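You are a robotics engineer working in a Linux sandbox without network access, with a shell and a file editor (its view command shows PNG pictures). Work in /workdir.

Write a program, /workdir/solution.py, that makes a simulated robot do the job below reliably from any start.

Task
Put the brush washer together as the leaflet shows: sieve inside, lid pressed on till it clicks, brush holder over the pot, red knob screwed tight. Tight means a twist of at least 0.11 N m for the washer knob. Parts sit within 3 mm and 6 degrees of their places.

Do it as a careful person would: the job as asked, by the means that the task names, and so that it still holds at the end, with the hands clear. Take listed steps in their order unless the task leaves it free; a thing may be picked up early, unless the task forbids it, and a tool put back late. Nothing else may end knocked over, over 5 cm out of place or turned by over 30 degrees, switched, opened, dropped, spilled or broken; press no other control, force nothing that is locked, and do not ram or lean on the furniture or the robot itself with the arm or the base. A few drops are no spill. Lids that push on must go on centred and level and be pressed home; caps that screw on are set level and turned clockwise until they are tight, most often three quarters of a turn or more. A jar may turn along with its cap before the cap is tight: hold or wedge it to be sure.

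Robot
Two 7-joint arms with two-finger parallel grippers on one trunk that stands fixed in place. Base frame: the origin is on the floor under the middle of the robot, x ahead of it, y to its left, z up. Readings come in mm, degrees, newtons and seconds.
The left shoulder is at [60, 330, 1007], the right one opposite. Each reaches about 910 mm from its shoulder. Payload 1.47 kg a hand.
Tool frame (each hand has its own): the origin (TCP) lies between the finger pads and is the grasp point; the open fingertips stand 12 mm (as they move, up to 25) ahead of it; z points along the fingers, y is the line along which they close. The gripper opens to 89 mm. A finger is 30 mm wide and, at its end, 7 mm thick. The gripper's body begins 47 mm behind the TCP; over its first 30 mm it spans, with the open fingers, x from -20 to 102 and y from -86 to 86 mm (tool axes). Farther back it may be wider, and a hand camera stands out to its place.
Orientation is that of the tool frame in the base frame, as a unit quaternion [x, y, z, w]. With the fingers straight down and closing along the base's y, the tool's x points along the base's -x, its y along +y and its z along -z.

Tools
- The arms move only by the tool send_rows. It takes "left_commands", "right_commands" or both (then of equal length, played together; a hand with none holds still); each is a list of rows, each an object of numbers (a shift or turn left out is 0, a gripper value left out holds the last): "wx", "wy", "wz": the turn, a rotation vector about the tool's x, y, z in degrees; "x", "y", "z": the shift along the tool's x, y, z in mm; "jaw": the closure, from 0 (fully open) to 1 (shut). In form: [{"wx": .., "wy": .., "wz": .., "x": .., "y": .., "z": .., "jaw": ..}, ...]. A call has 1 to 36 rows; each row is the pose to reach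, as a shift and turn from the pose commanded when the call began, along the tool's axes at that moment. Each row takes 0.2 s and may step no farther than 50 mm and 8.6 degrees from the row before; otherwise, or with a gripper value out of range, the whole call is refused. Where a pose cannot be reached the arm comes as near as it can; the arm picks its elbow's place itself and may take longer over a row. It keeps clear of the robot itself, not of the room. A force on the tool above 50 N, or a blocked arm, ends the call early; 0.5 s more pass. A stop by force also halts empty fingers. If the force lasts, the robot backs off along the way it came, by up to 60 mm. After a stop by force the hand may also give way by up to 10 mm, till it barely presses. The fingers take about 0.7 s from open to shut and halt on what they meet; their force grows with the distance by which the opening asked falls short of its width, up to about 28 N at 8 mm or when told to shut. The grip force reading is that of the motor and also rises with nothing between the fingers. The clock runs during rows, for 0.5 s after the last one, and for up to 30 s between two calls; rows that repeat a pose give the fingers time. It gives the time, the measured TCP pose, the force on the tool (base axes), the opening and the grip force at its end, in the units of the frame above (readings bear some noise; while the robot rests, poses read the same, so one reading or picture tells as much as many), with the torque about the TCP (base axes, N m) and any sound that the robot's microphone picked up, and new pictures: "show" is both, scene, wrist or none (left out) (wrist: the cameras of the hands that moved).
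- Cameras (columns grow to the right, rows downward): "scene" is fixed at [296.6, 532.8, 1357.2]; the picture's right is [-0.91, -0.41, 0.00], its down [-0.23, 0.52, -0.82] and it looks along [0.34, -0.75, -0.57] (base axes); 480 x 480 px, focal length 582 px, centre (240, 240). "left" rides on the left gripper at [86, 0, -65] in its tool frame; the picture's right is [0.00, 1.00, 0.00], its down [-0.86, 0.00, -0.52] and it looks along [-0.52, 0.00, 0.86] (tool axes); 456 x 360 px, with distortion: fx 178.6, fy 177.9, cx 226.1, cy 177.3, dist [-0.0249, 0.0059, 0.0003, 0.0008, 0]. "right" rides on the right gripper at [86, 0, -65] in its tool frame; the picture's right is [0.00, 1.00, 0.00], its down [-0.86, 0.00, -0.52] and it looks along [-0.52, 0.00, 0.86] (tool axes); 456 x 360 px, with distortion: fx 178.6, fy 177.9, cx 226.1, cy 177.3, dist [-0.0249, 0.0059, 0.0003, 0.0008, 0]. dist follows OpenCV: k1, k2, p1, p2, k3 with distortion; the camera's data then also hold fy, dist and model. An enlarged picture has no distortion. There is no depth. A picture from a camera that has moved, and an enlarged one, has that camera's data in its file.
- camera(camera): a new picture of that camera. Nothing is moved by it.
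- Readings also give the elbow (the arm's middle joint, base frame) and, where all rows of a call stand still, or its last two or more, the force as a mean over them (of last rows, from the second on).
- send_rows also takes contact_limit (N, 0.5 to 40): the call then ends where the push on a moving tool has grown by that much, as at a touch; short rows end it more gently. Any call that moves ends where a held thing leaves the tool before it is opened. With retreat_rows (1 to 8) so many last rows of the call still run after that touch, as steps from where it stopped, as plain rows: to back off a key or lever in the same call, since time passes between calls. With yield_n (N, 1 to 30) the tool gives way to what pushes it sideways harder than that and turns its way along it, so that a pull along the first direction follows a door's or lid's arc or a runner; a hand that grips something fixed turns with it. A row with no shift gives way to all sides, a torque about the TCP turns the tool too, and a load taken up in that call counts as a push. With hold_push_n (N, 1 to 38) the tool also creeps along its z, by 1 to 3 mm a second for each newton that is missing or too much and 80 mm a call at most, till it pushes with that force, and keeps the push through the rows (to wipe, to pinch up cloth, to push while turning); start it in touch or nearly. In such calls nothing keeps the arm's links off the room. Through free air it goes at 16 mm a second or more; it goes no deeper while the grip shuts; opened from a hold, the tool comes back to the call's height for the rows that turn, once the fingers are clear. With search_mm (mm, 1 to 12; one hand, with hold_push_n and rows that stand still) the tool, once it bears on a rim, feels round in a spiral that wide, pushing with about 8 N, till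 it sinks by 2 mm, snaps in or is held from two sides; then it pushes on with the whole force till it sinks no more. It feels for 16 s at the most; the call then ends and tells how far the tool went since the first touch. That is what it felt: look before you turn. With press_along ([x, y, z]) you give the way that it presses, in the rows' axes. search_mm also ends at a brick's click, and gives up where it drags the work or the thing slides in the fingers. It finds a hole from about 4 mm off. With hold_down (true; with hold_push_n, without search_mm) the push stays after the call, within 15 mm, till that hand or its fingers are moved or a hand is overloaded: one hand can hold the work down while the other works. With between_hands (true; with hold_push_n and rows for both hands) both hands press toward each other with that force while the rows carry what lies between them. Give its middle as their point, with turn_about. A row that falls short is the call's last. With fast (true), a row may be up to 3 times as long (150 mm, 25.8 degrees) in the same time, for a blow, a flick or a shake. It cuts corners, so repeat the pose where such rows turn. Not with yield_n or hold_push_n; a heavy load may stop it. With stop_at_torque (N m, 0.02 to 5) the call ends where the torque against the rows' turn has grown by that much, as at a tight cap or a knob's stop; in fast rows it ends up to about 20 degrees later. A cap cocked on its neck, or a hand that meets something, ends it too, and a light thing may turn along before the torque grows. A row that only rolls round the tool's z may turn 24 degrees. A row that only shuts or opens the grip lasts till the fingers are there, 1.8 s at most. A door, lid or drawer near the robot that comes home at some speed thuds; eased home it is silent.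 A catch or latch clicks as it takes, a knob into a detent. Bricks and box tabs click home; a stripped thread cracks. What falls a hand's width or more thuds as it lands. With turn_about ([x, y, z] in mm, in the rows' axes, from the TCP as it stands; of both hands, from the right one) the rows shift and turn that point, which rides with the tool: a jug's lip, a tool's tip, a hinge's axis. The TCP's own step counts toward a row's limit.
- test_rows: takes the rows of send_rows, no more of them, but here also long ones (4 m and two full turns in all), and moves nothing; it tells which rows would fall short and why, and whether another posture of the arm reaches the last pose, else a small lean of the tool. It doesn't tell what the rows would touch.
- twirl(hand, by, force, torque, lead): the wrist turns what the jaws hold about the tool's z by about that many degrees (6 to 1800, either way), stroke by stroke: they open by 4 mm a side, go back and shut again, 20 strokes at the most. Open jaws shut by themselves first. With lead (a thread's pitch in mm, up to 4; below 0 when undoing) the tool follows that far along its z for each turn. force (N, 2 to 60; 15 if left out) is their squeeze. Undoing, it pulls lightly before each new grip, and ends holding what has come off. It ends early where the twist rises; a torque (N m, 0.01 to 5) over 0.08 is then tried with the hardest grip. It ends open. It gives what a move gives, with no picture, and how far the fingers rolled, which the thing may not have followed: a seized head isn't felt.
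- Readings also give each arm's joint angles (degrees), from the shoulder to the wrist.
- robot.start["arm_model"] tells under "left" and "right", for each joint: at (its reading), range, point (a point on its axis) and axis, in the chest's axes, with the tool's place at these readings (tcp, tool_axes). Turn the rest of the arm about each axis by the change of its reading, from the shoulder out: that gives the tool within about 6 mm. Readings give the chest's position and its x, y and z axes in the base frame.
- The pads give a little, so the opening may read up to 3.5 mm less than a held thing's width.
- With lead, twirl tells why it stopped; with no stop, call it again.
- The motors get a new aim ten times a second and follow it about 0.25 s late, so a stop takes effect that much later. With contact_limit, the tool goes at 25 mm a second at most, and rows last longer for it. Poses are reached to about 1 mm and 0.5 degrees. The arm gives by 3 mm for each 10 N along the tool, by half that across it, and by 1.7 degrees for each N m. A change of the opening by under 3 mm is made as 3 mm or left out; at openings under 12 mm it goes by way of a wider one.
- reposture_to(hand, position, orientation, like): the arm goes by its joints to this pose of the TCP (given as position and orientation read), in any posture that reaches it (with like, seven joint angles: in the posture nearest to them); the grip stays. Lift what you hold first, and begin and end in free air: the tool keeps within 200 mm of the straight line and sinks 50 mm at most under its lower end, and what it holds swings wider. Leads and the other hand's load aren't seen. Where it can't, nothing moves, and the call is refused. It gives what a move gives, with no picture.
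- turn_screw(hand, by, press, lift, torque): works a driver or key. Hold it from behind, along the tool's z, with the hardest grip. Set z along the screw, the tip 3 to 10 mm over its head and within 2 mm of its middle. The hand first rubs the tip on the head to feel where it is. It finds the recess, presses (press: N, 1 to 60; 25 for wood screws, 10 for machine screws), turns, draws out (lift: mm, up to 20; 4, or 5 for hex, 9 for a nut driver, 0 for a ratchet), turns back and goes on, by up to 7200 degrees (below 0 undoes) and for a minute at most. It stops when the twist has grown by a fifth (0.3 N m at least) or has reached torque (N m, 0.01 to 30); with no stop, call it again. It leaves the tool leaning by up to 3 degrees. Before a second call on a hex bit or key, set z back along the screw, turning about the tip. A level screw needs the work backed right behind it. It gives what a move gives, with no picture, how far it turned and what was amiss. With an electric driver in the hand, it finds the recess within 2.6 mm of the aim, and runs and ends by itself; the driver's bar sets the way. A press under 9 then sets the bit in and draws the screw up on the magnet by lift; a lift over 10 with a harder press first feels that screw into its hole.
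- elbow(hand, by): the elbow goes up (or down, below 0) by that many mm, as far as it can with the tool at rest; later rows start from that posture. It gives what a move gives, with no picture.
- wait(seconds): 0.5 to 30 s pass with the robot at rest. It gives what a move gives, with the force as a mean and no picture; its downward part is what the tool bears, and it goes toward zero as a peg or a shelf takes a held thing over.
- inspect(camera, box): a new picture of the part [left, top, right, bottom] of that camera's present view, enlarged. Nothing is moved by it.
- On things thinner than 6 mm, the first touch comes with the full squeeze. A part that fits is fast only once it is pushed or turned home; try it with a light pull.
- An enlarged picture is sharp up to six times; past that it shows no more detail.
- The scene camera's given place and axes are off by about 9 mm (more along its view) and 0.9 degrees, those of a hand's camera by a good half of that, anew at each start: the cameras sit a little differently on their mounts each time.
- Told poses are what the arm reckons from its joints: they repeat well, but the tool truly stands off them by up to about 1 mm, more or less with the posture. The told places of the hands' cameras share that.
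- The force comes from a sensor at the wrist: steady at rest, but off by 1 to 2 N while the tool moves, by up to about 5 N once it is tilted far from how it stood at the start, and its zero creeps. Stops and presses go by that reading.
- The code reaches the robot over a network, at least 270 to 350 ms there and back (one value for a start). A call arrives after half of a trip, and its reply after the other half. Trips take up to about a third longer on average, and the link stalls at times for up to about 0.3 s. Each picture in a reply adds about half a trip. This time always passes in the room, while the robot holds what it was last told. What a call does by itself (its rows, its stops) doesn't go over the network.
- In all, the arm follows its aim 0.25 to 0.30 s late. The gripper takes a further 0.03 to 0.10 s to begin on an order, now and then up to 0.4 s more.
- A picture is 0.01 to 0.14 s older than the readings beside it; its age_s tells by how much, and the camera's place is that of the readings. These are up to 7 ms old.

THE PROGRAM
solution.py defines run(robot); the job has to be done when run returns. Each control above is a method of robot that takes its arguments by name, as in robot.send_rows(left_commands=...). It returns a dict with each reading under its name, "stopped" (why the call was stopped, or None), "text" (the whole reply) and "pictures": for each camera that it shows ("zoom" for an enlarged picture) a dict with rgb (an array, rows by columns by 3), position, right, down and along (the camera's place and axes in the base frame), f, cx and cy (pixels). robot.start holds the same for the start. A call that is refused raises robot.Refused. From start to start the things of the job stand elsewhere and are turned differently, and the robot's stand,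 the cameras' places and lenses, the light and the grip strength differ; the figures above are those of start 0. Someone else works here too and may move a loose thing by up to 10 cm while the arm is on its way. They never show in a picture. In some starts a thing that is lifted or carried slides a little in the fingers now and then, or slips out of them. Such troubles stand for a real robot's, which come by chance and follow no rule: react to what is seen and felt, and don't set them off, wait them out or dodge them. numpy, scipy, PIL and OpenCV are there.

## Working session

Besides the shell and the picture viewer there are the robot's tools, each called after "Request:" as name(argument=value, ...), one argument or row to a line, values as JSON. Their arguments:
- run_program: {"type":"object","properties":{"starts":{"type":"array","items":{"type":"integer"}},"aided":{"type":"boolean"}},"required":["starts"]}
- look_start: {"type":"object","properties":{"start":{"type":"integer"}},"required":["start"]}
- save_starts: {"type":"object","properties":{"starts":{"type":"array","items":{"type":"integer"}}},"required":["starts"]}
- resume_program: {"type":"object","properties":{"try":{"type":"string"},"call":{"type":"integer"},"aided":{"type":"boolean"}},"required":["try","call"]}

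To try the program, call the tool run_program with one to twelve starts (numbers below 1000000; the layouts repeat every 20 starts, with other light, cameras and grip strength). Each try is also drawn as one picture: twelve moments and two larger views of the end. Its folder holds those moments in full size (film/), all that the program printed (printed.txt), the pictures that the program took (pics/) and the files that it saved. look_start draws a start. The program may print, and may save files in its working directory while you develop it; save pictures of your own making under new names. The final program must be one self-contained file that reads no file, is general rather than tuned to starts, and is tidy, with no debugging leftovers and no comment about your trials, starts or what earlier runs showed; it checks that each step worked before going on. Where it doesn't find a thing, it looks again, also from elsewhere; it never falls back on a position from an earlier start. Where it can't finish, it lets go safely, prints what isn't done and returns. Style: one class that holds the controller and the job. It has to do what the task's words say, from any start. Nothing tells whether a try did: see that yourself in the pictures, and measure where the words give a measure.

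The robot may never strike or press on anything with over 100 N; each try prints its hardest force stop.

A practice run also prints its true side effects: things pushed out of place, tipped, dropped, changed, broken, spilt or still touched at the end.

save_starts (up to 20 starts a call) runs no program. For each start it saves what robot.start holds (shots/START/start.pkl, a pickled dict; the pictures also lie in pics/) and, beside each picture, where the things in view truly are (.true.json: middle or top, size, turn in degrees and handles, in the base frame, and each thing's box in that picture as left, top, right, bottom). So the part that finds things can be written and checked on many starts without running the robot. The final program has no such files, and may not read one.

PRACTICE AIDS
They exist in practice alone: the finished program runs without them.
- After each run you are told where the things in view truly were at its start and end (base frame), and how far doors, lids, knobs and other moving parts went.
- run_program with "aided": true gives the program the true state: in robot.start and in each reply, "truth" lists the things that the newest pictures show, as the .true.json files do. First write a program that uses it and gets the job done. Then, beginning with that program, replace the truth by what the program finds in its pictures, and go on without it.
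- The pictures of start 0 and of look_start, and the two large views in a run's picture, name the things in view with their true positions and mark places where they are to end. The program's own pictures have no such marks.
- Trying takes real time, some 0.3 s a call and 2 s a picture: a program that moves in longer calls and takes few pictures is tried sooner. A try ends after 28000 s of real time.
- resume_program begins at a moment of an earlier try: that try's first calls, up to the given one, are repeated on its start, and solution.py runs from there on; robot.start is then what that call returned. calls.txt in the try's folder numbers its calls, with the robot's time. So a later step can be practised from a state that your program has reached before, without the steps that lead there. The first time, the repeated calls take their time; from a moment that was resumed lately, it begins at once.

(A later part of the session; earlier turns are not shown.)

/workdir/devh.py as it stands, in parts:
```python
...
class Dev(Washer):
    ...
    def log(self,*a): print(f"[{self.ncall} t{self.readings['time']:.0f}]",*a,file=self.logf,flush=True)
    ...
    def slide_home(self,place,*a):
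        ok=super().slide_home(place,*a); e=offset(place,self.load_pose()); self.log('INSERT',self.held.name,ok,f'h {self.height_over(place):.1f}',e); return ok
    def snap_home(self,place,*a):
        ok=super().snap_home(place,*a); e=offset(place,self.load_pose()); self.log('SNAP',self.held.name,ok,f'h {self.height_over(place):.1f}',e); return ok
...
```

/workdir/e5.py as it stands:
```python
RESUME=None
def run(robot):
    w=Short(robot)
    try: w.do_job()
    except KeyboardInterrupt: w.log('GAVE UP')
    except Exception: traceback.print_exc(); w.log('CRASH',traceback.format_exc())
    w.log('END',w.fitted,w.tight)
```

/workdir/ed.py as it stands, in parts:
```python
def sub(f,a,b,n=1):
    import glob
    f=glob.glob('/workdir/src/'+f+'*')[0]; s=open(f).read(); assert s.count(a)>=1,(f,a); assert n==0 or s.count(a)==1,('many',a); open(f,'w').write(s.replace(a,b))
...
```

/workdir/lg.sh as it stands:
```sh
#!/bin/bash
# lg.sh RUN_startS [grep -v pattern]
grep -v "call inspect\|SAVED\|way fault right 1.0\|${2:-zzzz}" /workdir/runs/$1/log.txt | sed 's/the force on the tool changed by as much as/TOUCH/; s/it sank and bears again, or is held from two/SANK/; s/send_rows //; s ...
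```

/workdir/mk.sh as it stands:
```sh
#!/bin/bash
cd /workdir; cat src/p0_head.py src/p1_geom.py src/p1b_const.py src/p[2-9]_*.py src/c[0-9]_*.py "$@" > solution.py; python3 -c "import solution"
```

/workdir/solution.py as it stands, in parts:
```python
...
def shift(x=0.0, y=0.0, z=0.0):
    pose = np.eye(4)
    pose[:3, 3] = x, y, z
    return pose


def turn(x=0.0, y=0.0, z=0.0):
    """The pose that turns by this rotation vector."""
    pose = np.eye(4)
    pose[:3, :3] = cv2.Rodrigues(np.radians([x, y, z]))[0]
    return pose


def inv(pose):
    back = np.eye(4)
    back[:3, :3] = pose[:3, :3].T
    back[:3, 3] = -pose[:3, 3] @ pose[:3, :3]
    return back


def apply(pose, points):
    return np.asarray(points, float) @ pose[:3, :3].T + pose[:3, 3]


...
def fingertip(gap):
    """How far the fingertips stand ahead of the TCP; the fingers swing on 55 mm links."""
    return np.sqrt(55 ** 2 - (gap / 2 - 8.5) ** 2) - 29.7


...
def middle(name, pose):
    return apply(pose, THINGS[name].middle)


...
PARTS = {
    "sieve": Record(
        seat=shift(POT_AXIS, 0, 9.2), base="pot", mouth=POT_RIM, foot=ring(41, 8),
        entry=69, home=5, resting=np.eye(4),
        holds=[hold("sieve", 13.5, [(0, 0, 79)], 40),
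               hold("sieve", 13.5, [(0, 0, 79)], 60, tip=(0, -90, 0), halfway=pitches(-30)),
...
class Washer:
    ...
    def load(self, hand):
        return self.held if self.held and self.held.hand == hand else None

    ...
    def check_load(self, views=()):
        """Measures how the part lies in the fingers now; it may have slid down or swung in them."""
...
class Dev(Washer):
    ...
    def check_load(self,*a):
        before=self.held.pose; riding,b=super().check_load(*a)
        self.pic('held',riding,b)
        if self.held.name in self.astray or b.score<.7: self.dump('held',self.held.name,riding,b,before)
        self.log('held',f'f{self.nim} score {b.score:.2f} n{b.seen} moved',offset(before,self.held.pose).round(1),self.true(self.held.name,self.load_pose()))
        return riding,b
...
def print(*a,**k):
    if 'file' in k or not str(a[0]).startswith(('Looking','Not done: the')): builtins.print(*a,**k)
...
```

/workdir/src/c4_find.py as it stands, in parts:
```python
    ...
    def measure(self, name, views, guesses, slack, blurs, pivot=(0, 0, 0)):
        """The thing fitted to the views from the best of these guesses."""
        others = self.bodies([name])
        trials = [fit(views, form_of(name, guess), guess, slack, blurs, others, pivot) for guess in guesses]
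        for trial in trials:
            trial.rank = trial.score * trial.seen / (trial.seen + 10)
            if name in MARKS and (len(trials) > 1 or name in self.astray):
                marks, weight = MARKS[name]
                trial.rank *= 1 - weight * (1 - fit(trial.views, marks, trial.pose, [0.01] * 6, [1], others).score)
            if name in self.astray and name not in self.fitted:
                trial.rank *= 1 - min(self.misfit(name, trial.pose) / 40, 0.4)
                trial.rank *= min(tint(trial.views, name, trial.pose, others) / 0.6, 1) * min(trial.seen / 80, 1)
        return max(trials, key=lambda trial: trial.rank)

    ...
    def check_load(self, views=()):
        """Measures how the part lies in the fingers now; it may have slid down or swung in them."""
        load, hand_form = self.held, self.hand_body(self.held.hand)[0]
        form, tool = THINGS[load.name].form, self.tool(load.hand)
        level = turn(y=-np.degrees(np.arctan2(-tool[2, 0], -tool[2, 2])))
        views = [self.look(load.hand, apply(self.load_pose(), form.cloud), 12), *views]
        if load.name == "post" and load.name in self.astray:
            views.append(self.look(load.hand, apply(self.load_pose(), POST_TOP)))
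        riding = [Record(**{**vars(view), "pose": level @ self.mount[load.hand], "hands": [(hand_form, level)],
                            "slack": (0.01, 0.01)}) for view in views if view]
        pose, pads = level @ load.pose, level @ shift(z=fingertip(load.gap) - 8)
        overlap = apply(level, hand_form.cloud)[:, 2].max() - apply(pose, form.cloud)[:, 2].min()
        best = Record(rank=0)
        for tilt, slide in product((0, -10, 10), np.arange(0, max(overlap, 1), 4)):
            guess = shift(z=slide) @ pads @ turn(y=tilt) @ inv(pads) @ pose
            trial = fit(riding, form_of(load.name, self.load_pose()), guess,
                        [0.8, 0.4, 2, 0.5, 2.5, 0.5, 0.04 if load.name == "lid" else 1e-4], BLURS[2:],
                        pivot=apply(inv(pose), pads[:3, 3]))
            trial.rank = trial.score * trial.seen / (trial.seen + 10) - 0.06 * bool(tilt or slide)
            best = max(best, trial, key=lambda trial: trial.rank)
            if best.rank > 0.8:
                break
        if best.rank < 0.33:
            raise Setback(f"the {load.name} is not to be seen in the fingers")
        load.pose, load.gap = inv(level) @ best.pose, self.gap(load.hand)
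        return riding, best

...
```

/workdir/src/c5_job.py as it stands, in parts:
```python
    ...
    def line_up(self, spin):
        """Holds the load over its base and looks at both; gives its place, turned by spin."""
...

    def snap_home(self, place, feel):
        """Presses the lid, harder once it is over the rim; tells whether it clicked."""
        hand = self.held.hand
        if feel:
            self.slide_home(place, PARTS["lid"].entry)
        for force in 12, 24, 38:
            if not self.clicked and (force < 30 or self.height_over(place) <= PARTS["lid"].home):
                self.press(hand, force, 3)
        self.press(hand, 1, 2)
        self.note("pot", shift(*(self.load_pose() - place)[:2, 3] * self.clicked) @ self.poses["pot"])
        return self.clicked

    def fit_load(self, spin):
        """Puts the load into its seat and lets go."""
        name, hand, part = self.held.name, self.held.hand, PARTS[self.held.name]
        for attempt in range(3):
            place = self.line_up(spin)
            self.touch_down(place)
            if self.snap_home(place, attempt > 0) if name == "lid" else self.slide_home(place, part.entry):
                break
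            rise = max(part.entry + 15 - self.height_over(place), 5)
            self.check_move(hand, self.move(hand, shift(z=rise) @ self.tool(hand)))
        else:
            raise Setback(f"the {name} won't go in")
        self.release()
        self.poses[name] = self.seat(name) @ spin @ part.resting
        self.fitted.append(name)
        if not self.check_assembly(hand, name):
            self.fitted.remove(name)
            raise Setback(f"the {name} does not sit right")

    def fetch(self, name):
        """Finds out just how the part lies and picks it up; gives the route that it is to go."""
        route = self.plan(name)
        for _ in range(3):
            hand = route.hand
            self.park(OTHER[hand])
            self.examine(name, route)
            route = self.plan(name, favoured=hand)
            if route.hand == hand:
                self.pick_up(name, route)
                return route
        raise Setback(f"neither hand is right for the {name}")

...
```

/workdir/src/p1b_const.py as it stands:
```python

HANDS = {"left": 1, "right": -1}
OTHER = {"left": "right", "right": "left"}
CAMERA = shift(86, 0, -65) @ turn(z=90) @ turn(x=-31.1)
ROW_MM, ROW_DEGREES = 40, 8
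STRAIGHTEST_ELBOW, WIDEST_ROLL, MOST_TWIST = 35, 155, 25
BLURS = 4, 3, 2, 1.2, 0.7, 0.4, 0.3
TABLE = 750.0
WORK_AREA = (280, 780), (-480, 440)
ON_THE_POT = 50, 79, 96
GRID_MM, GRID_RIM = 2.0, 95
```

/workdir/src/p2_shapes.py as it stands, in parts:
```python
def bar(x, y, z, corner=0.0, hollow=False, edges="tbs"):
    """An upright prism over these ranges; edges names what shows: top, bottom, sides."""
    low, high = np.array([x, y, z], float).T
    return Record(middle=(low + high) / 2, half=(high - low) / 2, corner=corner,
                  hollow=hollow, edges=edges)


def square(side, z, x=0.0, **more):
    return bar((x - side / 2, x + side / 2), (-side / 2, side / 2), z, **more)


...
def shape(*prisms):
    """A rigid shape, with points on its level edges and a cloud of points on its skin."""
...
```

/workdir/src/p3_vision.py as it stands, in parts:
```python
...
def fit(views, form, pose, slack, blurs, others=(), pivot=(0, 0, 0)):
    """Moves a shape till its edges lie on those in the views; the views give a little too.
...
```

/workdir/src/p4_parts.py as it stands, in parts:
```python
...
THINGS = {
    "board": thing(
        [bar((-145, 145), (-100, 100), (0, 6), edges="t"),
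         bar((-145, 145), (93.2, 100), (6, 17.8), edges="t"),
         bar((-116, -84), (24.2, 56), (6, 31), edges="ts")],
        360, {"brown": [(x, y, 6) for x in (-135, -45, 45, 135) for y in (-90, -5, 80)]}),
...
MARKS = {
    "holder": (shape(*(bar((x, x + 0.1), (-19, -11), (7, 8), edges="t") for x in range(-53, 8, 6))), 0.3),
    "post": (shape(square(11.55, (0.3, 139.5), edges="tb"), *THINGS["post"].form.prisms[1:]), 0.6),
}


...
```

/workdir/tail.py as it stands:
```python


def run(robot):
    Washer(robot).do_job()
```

```bash
cd /workdir && W=200 ./lg.sh 033_start3 'zzzz' | awk -F'[][ ]' '$2>78 && $2<215' | cut -c1-200
```

```text
[83 t148] pin pot f15 score 0.87 n427 487.4,-266.2,750.2 y-80.9 l0.0 moved [ 1.4 0. 0.2 -0. -0. -0.1] ERR [ 0.38 -0.13 0.16] yaw 0.1 tilt 0
[83 t148] pin lid f16 score 0.83 n466 484.7,-249.9,817.7 y114.1 l0.2 moved [-0.2 0.5 0.2 -0.1 -0.2 0. ] ERR [0.65 0.14 0.21] yaw -0.0 tilt 0
[83 t148] ASSEMBLY lid True [0.5 0.21 0.21]
[83 t148] plan post right cost 2 take 506.8,137.5,884.3 y0.8 l179.8 put 495.9,-319.6,886.2 y-80.9 l180.0 0.1s
[87 t155] measure post f17 score 0.87 n272 507.1,138.2,756.1 y-87.6 l0.3 moved [ 0.7 0.8 0. 0.1 -0.4 1.6] ERR [0.79 1.09 0.12] yaw -0.6 tilt 0
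[87 t155] pin post f18 score 0.88 n272 507.0,138.2,755.8 y-87.5 l0.3 moved [ 0.2 0.1 0.1 0.1 -0.2 0.1] ERR [ 0.67 1.07 -0.21] yaw -0.5 tilt 0
[87 t155] plan post right cost 1 take 506.5,138.0,884.0 y2.5 l179.7 put 495.9,-319.6,886.2 y-80.9 l180.0 0.0s
[93 t166] held f19 score 0.88 n152 moved [ 7.7 0.6 0.5 -0.3 4.5 0.1] ERR [ 1.85 0.07 -1.47] yaw -0.5 tilt 0
[98 t175] held f20 score 0.78 n246 moved [-0.9 0.3 2.2 -0.1 -0.7 -0.1] ERR [ 0.37 -1.65 -1.16] yaw 0.2 tilt 5
[98 t175] pin pot f21 score 0.96 n463 487.6,-266.7,750.1 y-81.1 l0.1 moved [ 0.2 -0.5 0.1 -0.1 -0. -0.1] ERR [ 0.59 -0.63 0.06] yaw -0.1 tilt 0
[102 t186] call right TOUCH F [-0.1, -0.1, 0.7] at 496.5,-321.6,927.7 y-81.2 l176.1 gap 12.0 h 38.6
[104 t190] call right TOUCH F [-0.4, 0.1, 0.2] at 496.7,-322.5,927.8 y-80.7 l176.6 gap 12.0 h 38.7
[106 t194] call right TOUCH F [-0.1, 0.4, 1.1] at 495.8,-319.1,928.0 y-81.1 l176.5 gap 12.0 h 38.9
[108 t198] call right TOUCH F [0.0, -0.1, 1.1] at 497.0,-325.1,927.5 y-80.8 l176.1 gap 12.0 h 38.4
[110 t202] call right TOUCH F [-0.4, 0.0, 0.8] at 494.9,-317.7,927.8 y-80.8 l176.4 gap 12.0 h 38.7
[112 t207] call right TOUCH F [-0.8, 0.4, 0.3] at 496.9,-326.5,918.2 y-80.8 l176.6 gap 12.0 h 29.1
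[113 t212] call right ['push 10'] F [-1.0, 1.1, 8.8] at 498.0,-325.2,916.8 y-80.9 l176.7 gap 12.0 h 27.7
[113 t212] INSERT post False h 27.6 [ 0.79 -5. 27.58 -0.38 0.45 -0.01]
[119 t217] held f22 score 0.83 n242 moved [15.2 -0. -2.6 -0. 7.8 0. ] ERR [ 0.72 -0.42 0.13] yaw -0.2 tilt 8
[119 t217] pin pot f23 score 0.23 n486 486.0,-271.2,750.0 y-80.5 l0.0 moved [-1.6 -4.6 -0. -0. 0. 0.5] ERR [-1.94 21.76 -0.04] yaw 0.5 tilt 0
[119 t217] SETBACK the pot is not where it was joints [17.3, -5.2, -17.3, 124.6, 2.2, 60.9, 79.9] [10.7, -35.8, -26.9, 129.8, -15.1, 83.1, -129.7]
[126 t223] survey board 470.3,34.9,750.0 y-87.5 l0.0 | pot 489.9,-296.6,750.0 y-81.4 l0.0 | holder 397.3,98.1,757.0 y88.8 l2.6 | knob 536.9,-61.9,756.3 y-7.5 l2.0 | sieve 487.9,-282.2,757.8 y113.6 l1.
[126 t223] plan post right cost 1 take held put 498.5,-353.7,888.2 y-81.2 l168.5 0.0s
[132 t230] held f24 score 0.76 n319 moved [-0. -0.1 0.1 0.1 0.2 -0.1] ERR [ 0.02 -0.78 -0.47] yaw 0.1 tilt 0
[132 t230] pin pot f25 score 0.93 n436 489.0,-292.9,749.9 y-81.0 l0.1 moved [-0.8 3.7 -0.1 -0.1 0. 0.4] ERR [ 1.04 0.13 -0.12] yaw 0.0 tilt 0
[137 t249] call right TOUCH F [-0.9, -0.6, 0.5] at 498.3,-349.8,888.6 y-80.9 l168.5 gap 12.0 h 0.2
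[137 t249] INSERT post True h 0.3 [-0.25 0.01 0.3 -0.13 0.08 -0.03]
[142 t256] call reposture_to right F [-0.4, -0.1, 0.0] at 482.9,-412.9,953.2 y-80.9 l168.5 gap 36.0
[144 t257] pin pot f26 score 0.85 n480 489.0,-293.0,750.0 y-81.0 l0.0 moved [-0.1 -0.1 -0. -0. -0. -0. ] ERR [ 0.97 0. -0.02] yaw 0.0 tilt 0
[144 t257] pin post f27 score 0.81 n237 498.4,-347.5,758.5 y94.8 l0.5 moved [ 0.9 -1.1 0.5 -0.2 -0.4 -4.2] ERR [ 0.79 -1.24 0.52] yaw -4.2 tilt 0
[144 t257] ASSEMBLY post True [1.4 0.52 0.45]
[144 t257] plan holder right cost 7 take 398.2,128.3,783.6 y88.8 l179.7 put 494.3,-326.1,924.8 y-81.0 l180.0 0.3s
[149 t266] measure holder f28 score 1.00 n212 396.2,98.3,755.3 y88.8 l0.2 moved [-1.2 0.2 -1.7 0.3 -2.8 -0. ] ERR [-1.86 0.16 -0.69] yaw -0.2 tilt 0
[149 t266] pin holder f29 score 1.00 n212 396.2,98.4,755.8 y88.8 l0.1 moved [ 0. 0.1 -0.2 0.1 -0. -0. ] ERR [-1.84 0.25 -0.23] yaw -0.2 tilt 0
[149 t266] plan holder right cost 4 take 396.8,128.3,782.9 y88.8 l179.9 put 494.3,-326.1,924.8 y-81.0 l180.0 0.1s
[150 t269] call reposture_to right F [-0.8, -0.2, -0.2] at 433.9,127.2,848.6 y89.0 l179.8 gap 42.0
[156 t278] held f30 score 0.87 n120 moved [-0.1 -0.1 -0.1 -0. 0.1 0.3] ERR [-0.13 -0.01 -1.28] yaw -0.5 tilt 0
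[160 t288] call reposture_to right F [-1.0, 0.3, -0.3] at 437.3,-354.9,976.1 y-80.9 l179.9 gap 18.0 h 51.5
[163 t290] held f31 score 0.87 n260 moved [-0. -0.1 0. 0.2 0.1 0.2] ERR [-0.07 0.63 -0.37] yaw -0.0 tilt 0
[163 t290] pin post f32 score 0.95 n262 497.6,-347.1,758.5 y98.1 l0.3 moved [-0.7 0.4 0. -0.1 0.2 3.2] ERR [ 0.37 -0.79 0.54] yaw -0.9 tilt 0
[168 t304] call right TOUCH F [-0.7, -0.5, 0.7] at 494.8,-326.1,924.9 y-80.5 l179.3 gap 18.0 h 0.2
[168 t304] INSERT holder True h -0.4 [ 0.58 0.12 -0.13 0.29 -0.04 0.33]
[174 t310] pin pot f33 score 0.84 n392 489.4,-293.2,750.1 y-80.9 l0.0 moved [ 0.4 -0.1 0.1 -0. -0. 0.1] ERR [ 1.41 -0.13 0.1 ] yaw 0.1 tilt 0
[174 t310] pin holder f34 score 0.82 n212 489.0,-296.3,892.7 y-81.1 l7.9 moved [-1. 0.7 -0.1 -1.3 -0.6 -0.1] ERR [ 0.88 -0.39 0.56] yaw -0.1 tilt 7
[174 t310] ASSEMBLY holder True [1.49 1.58 7.88]
[174 t310] plan knob right cost 12 take 536.0,-61.8,786.0 y-7.6 l168.0 put 498.0,-346.7,939.7 y-65.9 l170.0 0.5s
[178 t316] measure knob f35 score 0.75 n218 535.7,-60.5,755.3 y-7.7 l4.6 moved [-1.3 1.3 -1. 2.3 -2.1 -0. ] ERR [ 0.15 1.23 -0.75] yaw -0.0 tilt 0
[178 t316] pin knob f36 score 0.70 n214 535.2,-60.8,756.0 y-7.6 l0.0 moved [ 0.1 -0.1 -0. 0. -0. 0. ] ERR [ 0.23 1.17 -0.03] yaw -0.0 tilt 0
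[178 t316] plan knob right cost 11 take 535.4,-60.9,785.7 y-7.6 l170.0 put 498.0,-346.7,939.7 y-65.9 l170.0 0.5s
[183 t327] SETBACK the fingers missed the knob joints [16.9, 26.1, 14.1, 117.8, -23.7, 30.8, 56.7] [10.7, -35.7, -26.9, 129.8, -15.1, 83.1, -129.7]
[187 t338] call reposture_to left F [0.2, 0.7, -0.1] at 348.9,469.2,1058.6 y-119.9 l179.7 gap 88.8
[194 t341] recognise knob f37 score 0.99 rank 0.96 544.0,20.9,754.0 y11.6 l3.4 ERR [ 0.62 -0.07 -2.01] yaw -0.0 tilt 0 5s
[194 t341] survey board 469.8,35.4,750.0 y-87.5 l0.0 | pot 487.3,-291.6,750.0 y-80.7 l0.0 | knob 544.0,20.9,756.5 y11.6 l3.4 | sieve 485.2,-277.2,757.8 y114.3 l1.6 | lid 484.5,-275.3,817.7 y114.3 l0.2
[199 t361] measure knob f38 score 0.00 n0 496.0,-345.0,916.0 y-80.7 l0.0 moved [0. 0. 0. 0. 0. 0.] ERR [ -47. -365.95 160. ] yaw -0.0 tilt 0
[199 t361] recognise knob f39 score 1.00 rank 0.95 544.1,21.5,754.6 y-18.3 l1.1 ERR [ 1.06 0.64 -1.41] yaw 0.0 tilt 0 1s
[199 t361] plan knob right cost 32 take 543.8,22.1,789.2 y177.0 l159.3 put 496.0,-344.9,943.1 y-65.7 l160.0 2.7s
[203 t376] call reposture_to right F [-0.6, 0.0, -0.3] at 483.6,3.6,855.2 y177.0 l159.6 gap 50.0
[205 t377] measure knob f40 score 0.79 n225 541.7,21.5,755.8 y-18.3 l2.9 moved [-2.4 0. -0.4 0.4 3.5 0.1] ERR [-0.95 0.59 -0.22] yaw -0.0 tilt 0
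[205 t377] pin knob f41 score 0.71 n225 542.8,21.6,755.7 y-18.3 l0.2 moved [ 0.7 0. -0.3 -0. 0.2 -0. ] ERR [-0.2 0.62 -0.29] yaw -0.0 tilt 0
[205 t377] plan knob right cost 32 take 543.4,21.8,789.4 y177.0 l162.8 put 496.0,-344.9,943.1 y-65.7 l160.0 2.5s
[211 t390] held f42 score 0.71 n115 moved [-0.3 0.1 1.2 -0.2 -0.7 0.1] ERR [-1.11 0.06 -0.68] yaw -0.0 tilt 0
```

```bash
cd /workdir && ls runs/*/d*_held_*.pkl | sed 's/.*held_//' | sort | uniq -c; ls runs/*/d*_held_post.pkl | cut -d/ -f2 | sort | uniq -c | tr '\n' ' '; cat t_slide.py | head -40; cat ed.py; df -h /workdir | tail -1
```

```text
     43 holder.pkl
     29 knob.pkl
     23 lid.pkl
     65 post.pkl
     35 sieve.pkl
      3 011_start14       3 011_start19       3 011_start2       1 019_start15       1 019_start17       1 019_start3       1 020_start11       1 020_start12       1 020_start15       1 020_start4       1 020_start9       4 023_start13       2 023_start3       7 023_start8       2 024_start102      12 025_start100       9 025_start101       7 025_start105       3 026_start100       1 031_start123       1 033_start3 import pickle,json,glob,sys
import solution
from solution import *
from PIL import Image
np.set_printoptions(precision=2,suppress=True,linewidth=170)
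st=pickle.load(open('runs/019_start8/state_before_lid.pkl','rb'))
mount=st['mount']['right']
vs=[]
for n in '064','066','067':
    j=json.load(open(f'runs/019_start8/pics/{n}_zoom.json')); j['rgb']=np.array(Image.open(f'runs/019_start8/pics/{n}_zoom.png').convert('RGB'))
    v=make_view(j,mount,[(hand_shape(51),np.eye(4))]); v.slack=(.01,.01); vs.append(v)
g=inv(PARTS['lid'].grips[0].pose); print(g)
for dz in 0,4,8,12:
  for blurs in (2,1.2,.7,.4,.3),BLURS:
    G=shift(z=dz)@g
    b=fit(vs,THINGS['lid'].form,G,[2, 0.4, 3, 0.5, 4, 0.5, 0.04],blurs,pivot=apply(inv(G),(0,0,12)))
    print(dz,len(blurs),round(b.score,2),offset(g,b.pose),b.stretch)
def sub(f,a,b,n=1):
    import glob
    f=glob.glob('/workdir/src/'+f+'*')[0]; s=open(f).read(); assert s.count(a)>=1,(f,a); assert n==0 or s.count(a)==1,('many',a); open(f,'w').write(s.replace(a,b))
def method(f,name,text):
    """replaces a def (top-level or method) by text"""
    import glob,re
    f=glob.glob('/workdir/src/'+f+'*')[0]; s=open(f).read()
    m=re.search(r'^( *)def '+name+r'\(.*?(?=^\1(def |class |# |@)|^[A-Z#]|\Z)',s,re.S|re.M); assert m,name
    tail=m[0][len(m[0].rstrip('\n')):]
    open(f,'w').write(s[:m.start()]+(text.strip('\n')+tail if text else '')+s[m.end():])
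/dev/vda        252G  7.4G   74G  10% /
```

View /workdir/runs/033_start3/f020_held.jpg

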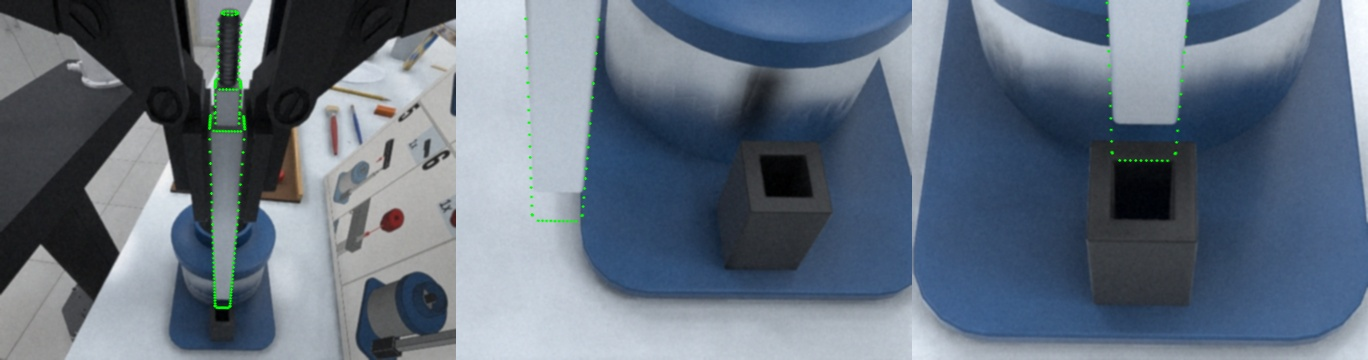

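```bash
cd /workdir && cat > t_load.py <<'EOF'
"""t_load.py name n : perturbs the in-hand guess of dumped views and checks that check_load gets back"""
import sys,glob,pickle,time,importlib
import solution as S
from solution import *
np.set_printoptions(precision=1,suppress=True,linewidth=170)
def revive(v):
    v.rgb=v.rgb.astype(np.float32); v.slopes=[cv2.Sobel(v.rgb,cv2.CV_32F,x,1-x,scale=1/8) for x in(1,0)]; v.colours=None; v.open=None; return v
class M(Washer):
    def __init__(s,d,pose):
        s.d=d; s.V=d['views']; s.form,s.level=s.V[0].hands[0]; s.mount={d['hand']:inv(s.level)@s.V[0].pose}
        s.g=2*abs(s.form.prisms[5].middle[1])-7
        s.held=Record(name=d['name'],hand=d['hand'],pose=pose,gap=s.g,width=s.g); s.astray=set(); s.poses={}
    def tool(s,h): return s.d['tools'][h]
    def gap(s,h): return s.g
    def look(s,*a): 
        s.n=getattr(s,'n',0)+1
        return s.V[0] if s.n==1 else None
name=sys.argv[1]; N=int(sys.argv[2]); rng=np.random.default_rng(1); errs=[]; t0=time.time()
files=sorted(glob.glob(f'runs/02[3-9]*/d*_held_{name}.pkl')+glob.glob(f'runs/0[3-9]*/d*_held_{name}.pkl'))
for f in files[::int(sys.argv[3]) if len(sys.argv)>3 else 1]:
    d=pickle.load(open(f,'rb')); d['views']=[revive(v) for v in d['views']]
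    if not d['views'][0].hands: continue
    level=d['views'][0].hands[0][1]; true=inv(level)@d['pose']; out=[]
    foot=PARTS[name].foot.mean(0)
    for k in range(N+1):
        m=M(d,true); pads=shift(z=fingertip(m.g)-8)
        tilt,slide=(0,0) if k==0 else (rng.uniform(-9,9),rng.choice([0,rng.uniform(0,6)]))
        m.held.pose=inv(level)@shift(z=-slide)@level@pads@turn(y=tilt)@inv(pads)@true
        try: r,b=m.check_load(d['views'][1:]); e=apply(m.held.pose,foot)-apply(true,foot); sc=b.score
        except Setback: e=np.full(3,99.); sc=0
        if k==0: base=m.held.pose; s0=sc; e0=e; true=base
        else:
            errs.append(np.linalg.norm(e[:2]))
            if errs[-1]>1.2: out.append(f'(t{tilt:.0f} s{slide:.0f}: {e} {sc:.2f})')
    if out or np.abs(e0).max()>1: print(f[5:-14],len(d['views']),f'{s0:.2f}',e0,*out)
errs=np.array(errs); print(name,len(errs),'over 1.2:',(errs>1.2).sum(),'over 3:',(errs>3).sum(),f'{(time.time()-t0)/len(errs):.2f}s each')
EOF
./mk.sh tail.py && time python3 t_load.py post 3 2
```

```text
023_start13/d027 1 0.78 [-0.5  0.   1.1]
023_start8/d023 1 0.60 [-0.  -0.1  0.3] (t4 s3: [-15.    0.9  12.8] 0.63) (t-6 s0: [-12.7   0.8  11.4] 0.59)
025_start100/d038 3 0.92 [-0.   0.   0.1] (t-6 s0: [ 4.5  0.1 -4.3] 0.73)
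025_start100/d050 1 0.88 [ 0.  -0.  -0.2] (t-9 s0: [-5.  -0.   6.3] 0.88)
025_start101/d028 1 0.70 [ 0.3  0.  -1.1]
025_start101/d035 3 0.86 [ 0.2 -0.  -1.4]
post 72 over 1.2: 4 over 3: 4 1.06s each
real	1m16.825s
user	1m16.756s
sys	0m0.091s
```

```bash
cd /workdir && python3 - <<'EOF'
from ed import *
sub('p4','''    "holder": (shape(*(bar((x, x + 0.1), (-19, -11), (7, 8), edges="t") for x in range(-53, 8, 6))), 0.3),
    "post": (shape(square(11.55, (0.3, 139.5), edges="tb"), *THINGS["post"].form.prisms[1:]), 0.6),
}
''','''    "holder": [(shape(*(bar((x, x + 0.1), (-19, -11), (7, 8), edges="t") for x in range(-53, 8, 6))), 0.3)],
    "post": [(shape(square(11.55, (0.3, 139.5), edges="t"), *THINGS["post"].form.prisms[1:]), 0.5),
             (shape(square(11.55, (0.3, 139.5), edges="b")), 0.2)],
}


def marked(name, found, others=()):
    """A factor that is 1 where a fit also explains the thing's marks."""
    return np.prod([1 - weight * (1 - fit(found.views, marks, found.pose, [0.01] * 6, [1], others).score)
                    for marks, weight in MARKS.get(name, [])])
''')
sub('c4','''            if name in MARKS and (len(trials) > 1 or name in self.astray):
                marks, weight = MARKS[name]
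                trial.rank *= 1 - weight * (1 - fit(trial.views, marks, trial.pose, [0.01] * 6, [1], others).score)
''','''            if len(trials) > 1 or name in self.astray:
                trial.rank *= marked(name, trial, others)
''')
sub('c4','''        best = Record(rank=0)
        for tilt, slide in product((0, -10, 10), np.arange(0, max(overlap, 1), 4)):''','''        best = Record(rank=-1)
        for tilt, slide in product((0, -5, 5, -10, 10), np.arange(0, max(overlap, 1), 4)):''')
sub('c4','''            trial.rank = trial.score * trial.seen / (trial.seen + 10) - 0.06 * bool(tilt or slide)
            best = max(best, trial, key=lambda trial: trial.rank)
            if best.rank > 0.8:
                break
        if best.rank < 0.33:''','''            trial.score *= trial.seen / (trial.seen + 10)
            trial.rank = trial.score * (marked("post", trial) if load.name == "post" else 1)
            trial.rank -= 0.04 * bool(tilt or slide)
            best = max(best, trial, key=lambda trial: trial.rank)
            if best.rank > 0.8:
                break
        if best.score < 0.35:''')
EOF
./mk.sh tail.py && time python3 t_load.py post 3 2
```

```text
023_start13/d027 1 0.69 [-0.5  0.   1.1]
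023_start8/d026 3 0.58 [ 0.   0.  -0.1] (t8 s0: [ 8.  -0.1  5.1] 0.54)
025_start100/d042 3 0.86 [-0.2 -0.   1.3]
025_start100/d050 1 0.84 [-0.3 -0.   2.2]
025_start101/d028 1 0.65 [ 0.3  0.  -1.1]
025_start101/d035 3 0.81 [ 0.2 -0.  -1.4]
post 72 over 1.2: 1 over 3: 1 4.02s each
real	4m49.657s
user	4m47.554s
sys	0m0.091s
```

```bash
cd /workdir && cat > t_lidlog.py <<'EOF'
import glob,re,sys
for d in sorted(glob.glob('runs/02[3-9]_*')+glob.glob('runs/0[3-9]*')):
    try: L=open(d+'/log.txt').read().split('\n')
    except FileNotFoundError: continue
    on=False; out=[]
    for l in L:
        if 'SAVED before_lid' in l: on=True
        if 'SAVED before_post' in l: break
        if not on: continue
        m=re.search(r'ERR \[(.*?)\]',l); e=[round(float(x),1) for x in m[1].split()] if m else None
        if '] held' in l: H=e
        if 'pin pot' in l: P=e; out.append('|' +(str([round(a-b,1) for a,b in zip(H,P)]) if e and H else ''))
        m=re.search(r'call send_rows \w+ (.*?) F \[(.*?)\].* h (\S+)',l)
        if m: 
            p=re.search(r'push (\d+)',l)
            out.append((f'p{p[1]}' if p else 'T')+('!' if 'snap' in l else '')+':'+m[3])
        if 'SNAP' in l: break
    print(d[5:].replace('_start','_'),*out[:9])
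EOF
python3 t_lidlog.py
```

```text
023_13 |[-1.0, 0.6, -0.2] T:2.5 p12:2.0 p24:1.1 p38!:0.1 p1:0.2
023_15 |[-0.7, 0.7, 0.3] T:1.6 p12:1.4 p24:1.3 p38!:-0.1 p1:-0.0
023_3 |[-0.2, 0.3, 0.1] T:10.4 p12:10.0 p24:5.1 p1:2.5
023_8 |[0.2, 0.1, 0.0] T:10.7 p12:-1.3 p24!:-11.9 p1:-11.9
024_100 |[0.5, -0.2, -0.5] T:1.4 p12:1.1 p24!:-0.0 p1:-0.0
024_101 |[0.4, -0.2, -0.4] T:9.5 p12:8.6 p24:7.6 p1:6.9
024_102 T:75.2 |[-0.1, -0.1, 0.3] T:2.0 p12:1.7 p24!:0.5 p1:0.5
024_104 T:75.8 |[-0.6, -0.8, 0.6] T:1.9 p12:1.4 p24!:0.1 p1:0.1
025_100 |[0.7, 0.5, -0.5] T:10.1 p12:9.0 p24:8.1 p1:5.9
025_101 |[-0.1, 0.2, -0.5] T:1.3 p12:1.0 p24!:-0.2 p1:-0.2
025_105 |[1.3, 0.5, -0.5] T:10.5 p12:9.8 p24:9.1 p1:6.8
025_107 |[1.1, -1.0, 0.5] T:1.7 p12:1.5 p24:1.4 p38!:0.3 p1:0.4
026_100
028_114 |[0.4, -0.6, 0.8] T:10.6 p12:9.9 p24:9.5 p1:7.1
028_116 |[0.4, 0.2, -0.3] T:10.6 p12:1.6 p24!:0.2 p1:0.2
030_117 |[0.3, -0.5, 0.1] T:1.7 p12:1.3 p24!:0.2 p1:0.2
030_118 |[-1.7, -0.5, -0.1] T:1.4 p12:1.0 p24!:-0.2 p1:-0.1
030_119 |[0.1, 0.1, 0.2] T:1.6 p12:1.4 p24!:-0.4 p1:-0.3
030_120 |[0.3, 0.5, 0.0] T:1.5 p12:1.3 p24:0.9 p38!:-0.2 p1:-0.1
031_121 |[0.2, -0.2, -0.5] T:1.9 p12:1.0 p24!:-0.3 p1:-0.2
031_122 |[0.4, -0.1, 0.2] T:1.3 p12:1.0 p24!:-0.2 p1:-0.2
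031_123 |[-0.5, 0.7, -0.2] T:9.9 p12:9.0 p24:6.9 p1:6.4
031_124 |[0.0, -1.2, 0.0] T:10.1 p12:9.2 p24:2.2 p38:1.9 p1:0.8
032_122
033_121 |[0.6, 0.7, -0.1] T:1.4 p12:1.3 p24!:-0.0 p1:-0.0
033_123 |[0.8, 0.6, -0.4] T:9.8 p12:8.2 p24:7.5 p1:4.2
033_13 |[0.3, -0.8, 0.4] T:10.8 p12:10.2 p24:9.2 p1:8.6
033_3 |[-0.5, 0.2, -0.4] T:12.3 p12:8.7 p24:7.7 p1:6.4
```

```bash
cd /workdir && for r in 033_start3 033_start13 033_start123 031_start124 031_start123 028_start114 025_start105 025_start100; do echo "== $r"; W=190 ./lg.sh $r 'zzzz' | awk '/plan lid/{on=1} /plan post/{on=0} on' | awk '/SNAP/{n++} n>=1' | grep "call\|SNAP\|INSERT\|SETB\|ASSEM" | grep -v reposture | sed 's/ at .* gap [0-9.]*//' | cut -c1-170; done
```

```text
== 033_start3
[63 t115] SNAP lid False h 6.3 [ 0.13 -0.35 6.28 0.17 0.04 0.38]
[73 t127] call right TOUCH F [-0.9, 0.3, 0.8] h 17.9
[74 t131] call right SANK ['the right went: [-0.6, 1.0, -9.0]', 'push 8'] F [-0.5, 0.3, 2.1] h 8.2
[74 t131] INSERT lid False h 8.2 [-0.06 -0.41 8.21 -0.99 -0.29 1.69]
[75 t135] call right ['push 12'] F [-4.1, -0.7, 11.2] h 0.7
[76 t138] call right {'heard': 'snap'} ['push 24'] F [-8.8, -2.3, 24.0] h -0.1
[77 t141] call right ['push 1'] F [-0.1, 0.9, 0.5] h 0.3
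[77 t141] SNAP lid True h 0.3 [-0.52 0.06 0.3 -0.73 0.09 1.59]
[83 t148] ASSEMBLY lid True [0.5 0.21 0.21]
== 033_start13
[92 t200] SNAP lid False h 8.2 [-0.3 -0.38 8.22 0.03 -0.14 -0.15]
[102 t215] call right TOUCH F [-0.2, -0.4, 0.4] h 2.5
[102 t215] INSERT lid True h 2.1 [-0.01 0.12 2.08 -0.06 0.11 -0.14]
[103 t219] call right ['push 12'] F [-5.1, -0.7, 11.5] h 2.3
[104 t223] call right ['push 24'] F [-10.2, -3.1, 23.3] h 2.1
[105 t227] call right {'heard': 'snap'} ['push 38'] F [-18.2, -3.6, 36.9] h 1.1
[106 t230] call right ['push 1'] F [1.2, 0.5, 0.5] h 1.2
[106 t230] SNAP lid True h 0.8 [-0.25 0.18 0.78 0.03 0.17 -0.23]
[112 t235] ASSEMBLY lid True [0.4 1.04 0.08]
== 033_start123
[64 t117] SNAP lid False h 4.1 [ 0.37 0.32 4.14 -0.28 0.27 0.39]
[74 t131] call right TOUCH F [-0.2, -0.2, 0.6] h 10.3
[75 t135] call right SANK ['the right went: [-0.9, 1.0, -8.5]', 'push 8'] F [-0.3, -0.7, 1.4] h 1.5
[75 t135] INSERT lid True h 1.4 [-0.19 1.05 1.4 -0.28 0.14 0.14]
[76 t139] call right ['push 12'] F [-5.0, -1.9, 10.7] h 1.2
[77 t143] call right {'heard': 'snap'} ['push 24'] F [-11.5, -3.6, 23.5] h -0.0
[78 t146] call right ['push 1'] F [0.8, -0.3, 0.5] h 0.1
[78 t146] SNAP lid True h -0.0 [-0.25 0.69 -0. -0.22 0.38 0.14]
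[84 t152] ASSEMBLY lid True [ 0.56 -0.13 0.34]
== 031_start124
[69 t126] SNAP lid False h 1.0 [ 1.02 -0.08 0.99 0.17 -0.18 0.26]
[79 t141] call right TOUCH F [-0.3, -0.3, 0.4] h 1.8
[79 t141] INSERT lid True h 1.8 [ 0.48 0.03 1.82 -0.05 -0.02 -0.09]
[80 t145] call right ['push 12'] F [-4.1, -1.2, 11.0] h 1.4
[81 t149] call right ['push 24'] F [-10.5, -1.9, 24.4] h -0.3
[82 t152] call right {'heard': 'snap'} ['push 38'] F [-18.1, -2.9, 37.2] h -1.6
[83 t155] call right ['push 1'] F [2.4, 1.5, 1.0] h -1.0
[83 t155] SNAP lid True h -1.0 [ 0.31 -0.92 -1. -0.99 0.07 0.16]
[89 t162] ASSEMBLY lid True [0.28 0.57 0.2 ]
== 031_start123
[64 t125] SNAP lid False h 6.3 [-0.35 -0.42 6.34 -0.15 0.37 -0.06]
[74 t139] call right TOUCH F [0.1, 0.2, 0.6] h 10.0
[75 t142] call right SANK ['the right went: [-0.3, 1.2, -8.0]', 'push 8'] F [-0.2, 0.1, 1.3] h 1.5
[75 t142] INSERT lid True h 1.6 [ 0.11 0.78 1.65 -0.36 0.23 0.02]
[76 t146] call right ['push 12'] F [-6.0, -1.6, 12.8] h 1.3
[77 t150] call right {'heard': 'snap'} ['push 24'] F [-12.3, -3.3, 23.9] h 0.0
[78 t153] call right ['push 1'] F [0.1, -0.3, 0.4] h 0.0
[78 t153] SNAP lid True h 0.1 [ 0.05 0.82 0.15 -0.29 0.32 -0.08]
[84 t159] ASSEMBLY lid True [ 0.41 -0.1 0.37]
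== 028_start114
[63 t116] SNAP lid False h 7.0 [-0.03 0.11 6.98 0.2 -0.16 -0.24]
[73 t129] call right TOUCH F [-0.6, -0.3, 0.1] h 2.5
[73 t129] INSERT lid True h 2.4 [ 0.59 -0.19 2.37 -0.03 -0.05 0.13]
[74 t132] call right ['push 12'] F [-4.5, -1.9, 12.4] h 2.2
[75 t136] call right {'heard': 'snap'} ['push 24'] F [-12.1, -5.6, 23.2] h 0.9
[76 t139] call right ['push 1'] F [-0.7, -2.6, 0.2] h 0.9
[76 t139] SNAP lid True h 0.8 [ 0.11 -0.18 0.77 -0.19 -0.09 0.13]
[82 t146] ASSEMBLY lid True [0.38 1.02 0.24]
== 025_start105
[63 t120] SNAP lid False h 6.9 [-0.25 -0.25 6.85 0.08 0.22 -0.04]
[73 t134] call right TOUCH F [-0.3, 0.4, -0.2] h 11.2
[74 t152] call right ['the right went: [-6.6, -1.9, 0.0]', 'push 8'] F [6.2, 6.0, 6.8] h 2.5
[74 t152] INSERT lid True h 2.5 [-5.58 -2.75 2.49 -0.26 -0.53 -0. ]
[75 t156] call right ['push 12'] F [4.7, 5.9, 11.7] h 2.2
[76 t159] call right {'heard': 'snap'} ['push 24'] F [0.0, 6.0, 25.0] h 1.2
[77 t162] call right ['push 1'] F [3.7, 2.6, 1.9] h 1.0
[77 t162] SNAP lid True h 1.0 [-8.72 -4.35 0.99 -0.41 -0.32 -0.1 ]
[83 t169] ASSEMBLY lid True [0.47 0.6 0.11]
== 025_start100
[63 t119] SNAP lid False h 5.8 [ 0.11 0.09 5.84 -0.03 0.05 -0.09]
[73 t133] call right TOUCH F [-0.3, 0.1, -0.3] h 10.3
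[74 t151] call right ['the right went: [-4.9, -1.8, -0.5]', 'push 8'] F [3.2, 0.4, 8.3] h 0.9
[74 t151] INSERT lid True h 0.6 [-3.93 -1.24 0.6 0.41 -0.5 -3.21]
[75 t155] call right ['push 12'] F [1.1, -0.1, 11.6] h 0.7
[76 t158] call right {'heard': 'snap'} ['push 24'] F [-5.6, -0.8, 24.6] h 0.1
[77 t161] call right ['push 1'] F [4.7, -0.1, 0.1] h 0.4
[77 t161] SNAP lid True h 0.1 [-5.34 -2.45 0.1 0.68 0. -3.45]
[83 t168] ASSEMBLY lid True [0.28 0.51 0.27]
```

```bash
cd /workdir && python3 - <<'EOF'
from ed import *
sub('c5','''    def snap_home(self, place, feel):
        """Presses the lid, harder once it is over the rim; tells whether it clicked."""
        hand = self.held.hand
        if feel:
            self.slide_home(place, PARTS["lid"].entry)
''','''    def snap_home(self, place):
        """Presses the lid, harder once it is over the rim; tells whether it clicked."""
        hand = self.held.hand
        self.slide_home(place, PARTS["lid"].entry)
''')
sub('c5','''        for attempt in range(3):
            place = self.line_up(spin)''','''        for _ in range(3):
            place = self.line_up(spin)''')
sub('c5','self.snap_home(place, attempt > 0)','self.snap_home(place)')
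EOF
./mk.sh devh.py e5.py
```

```text
(no output)
```

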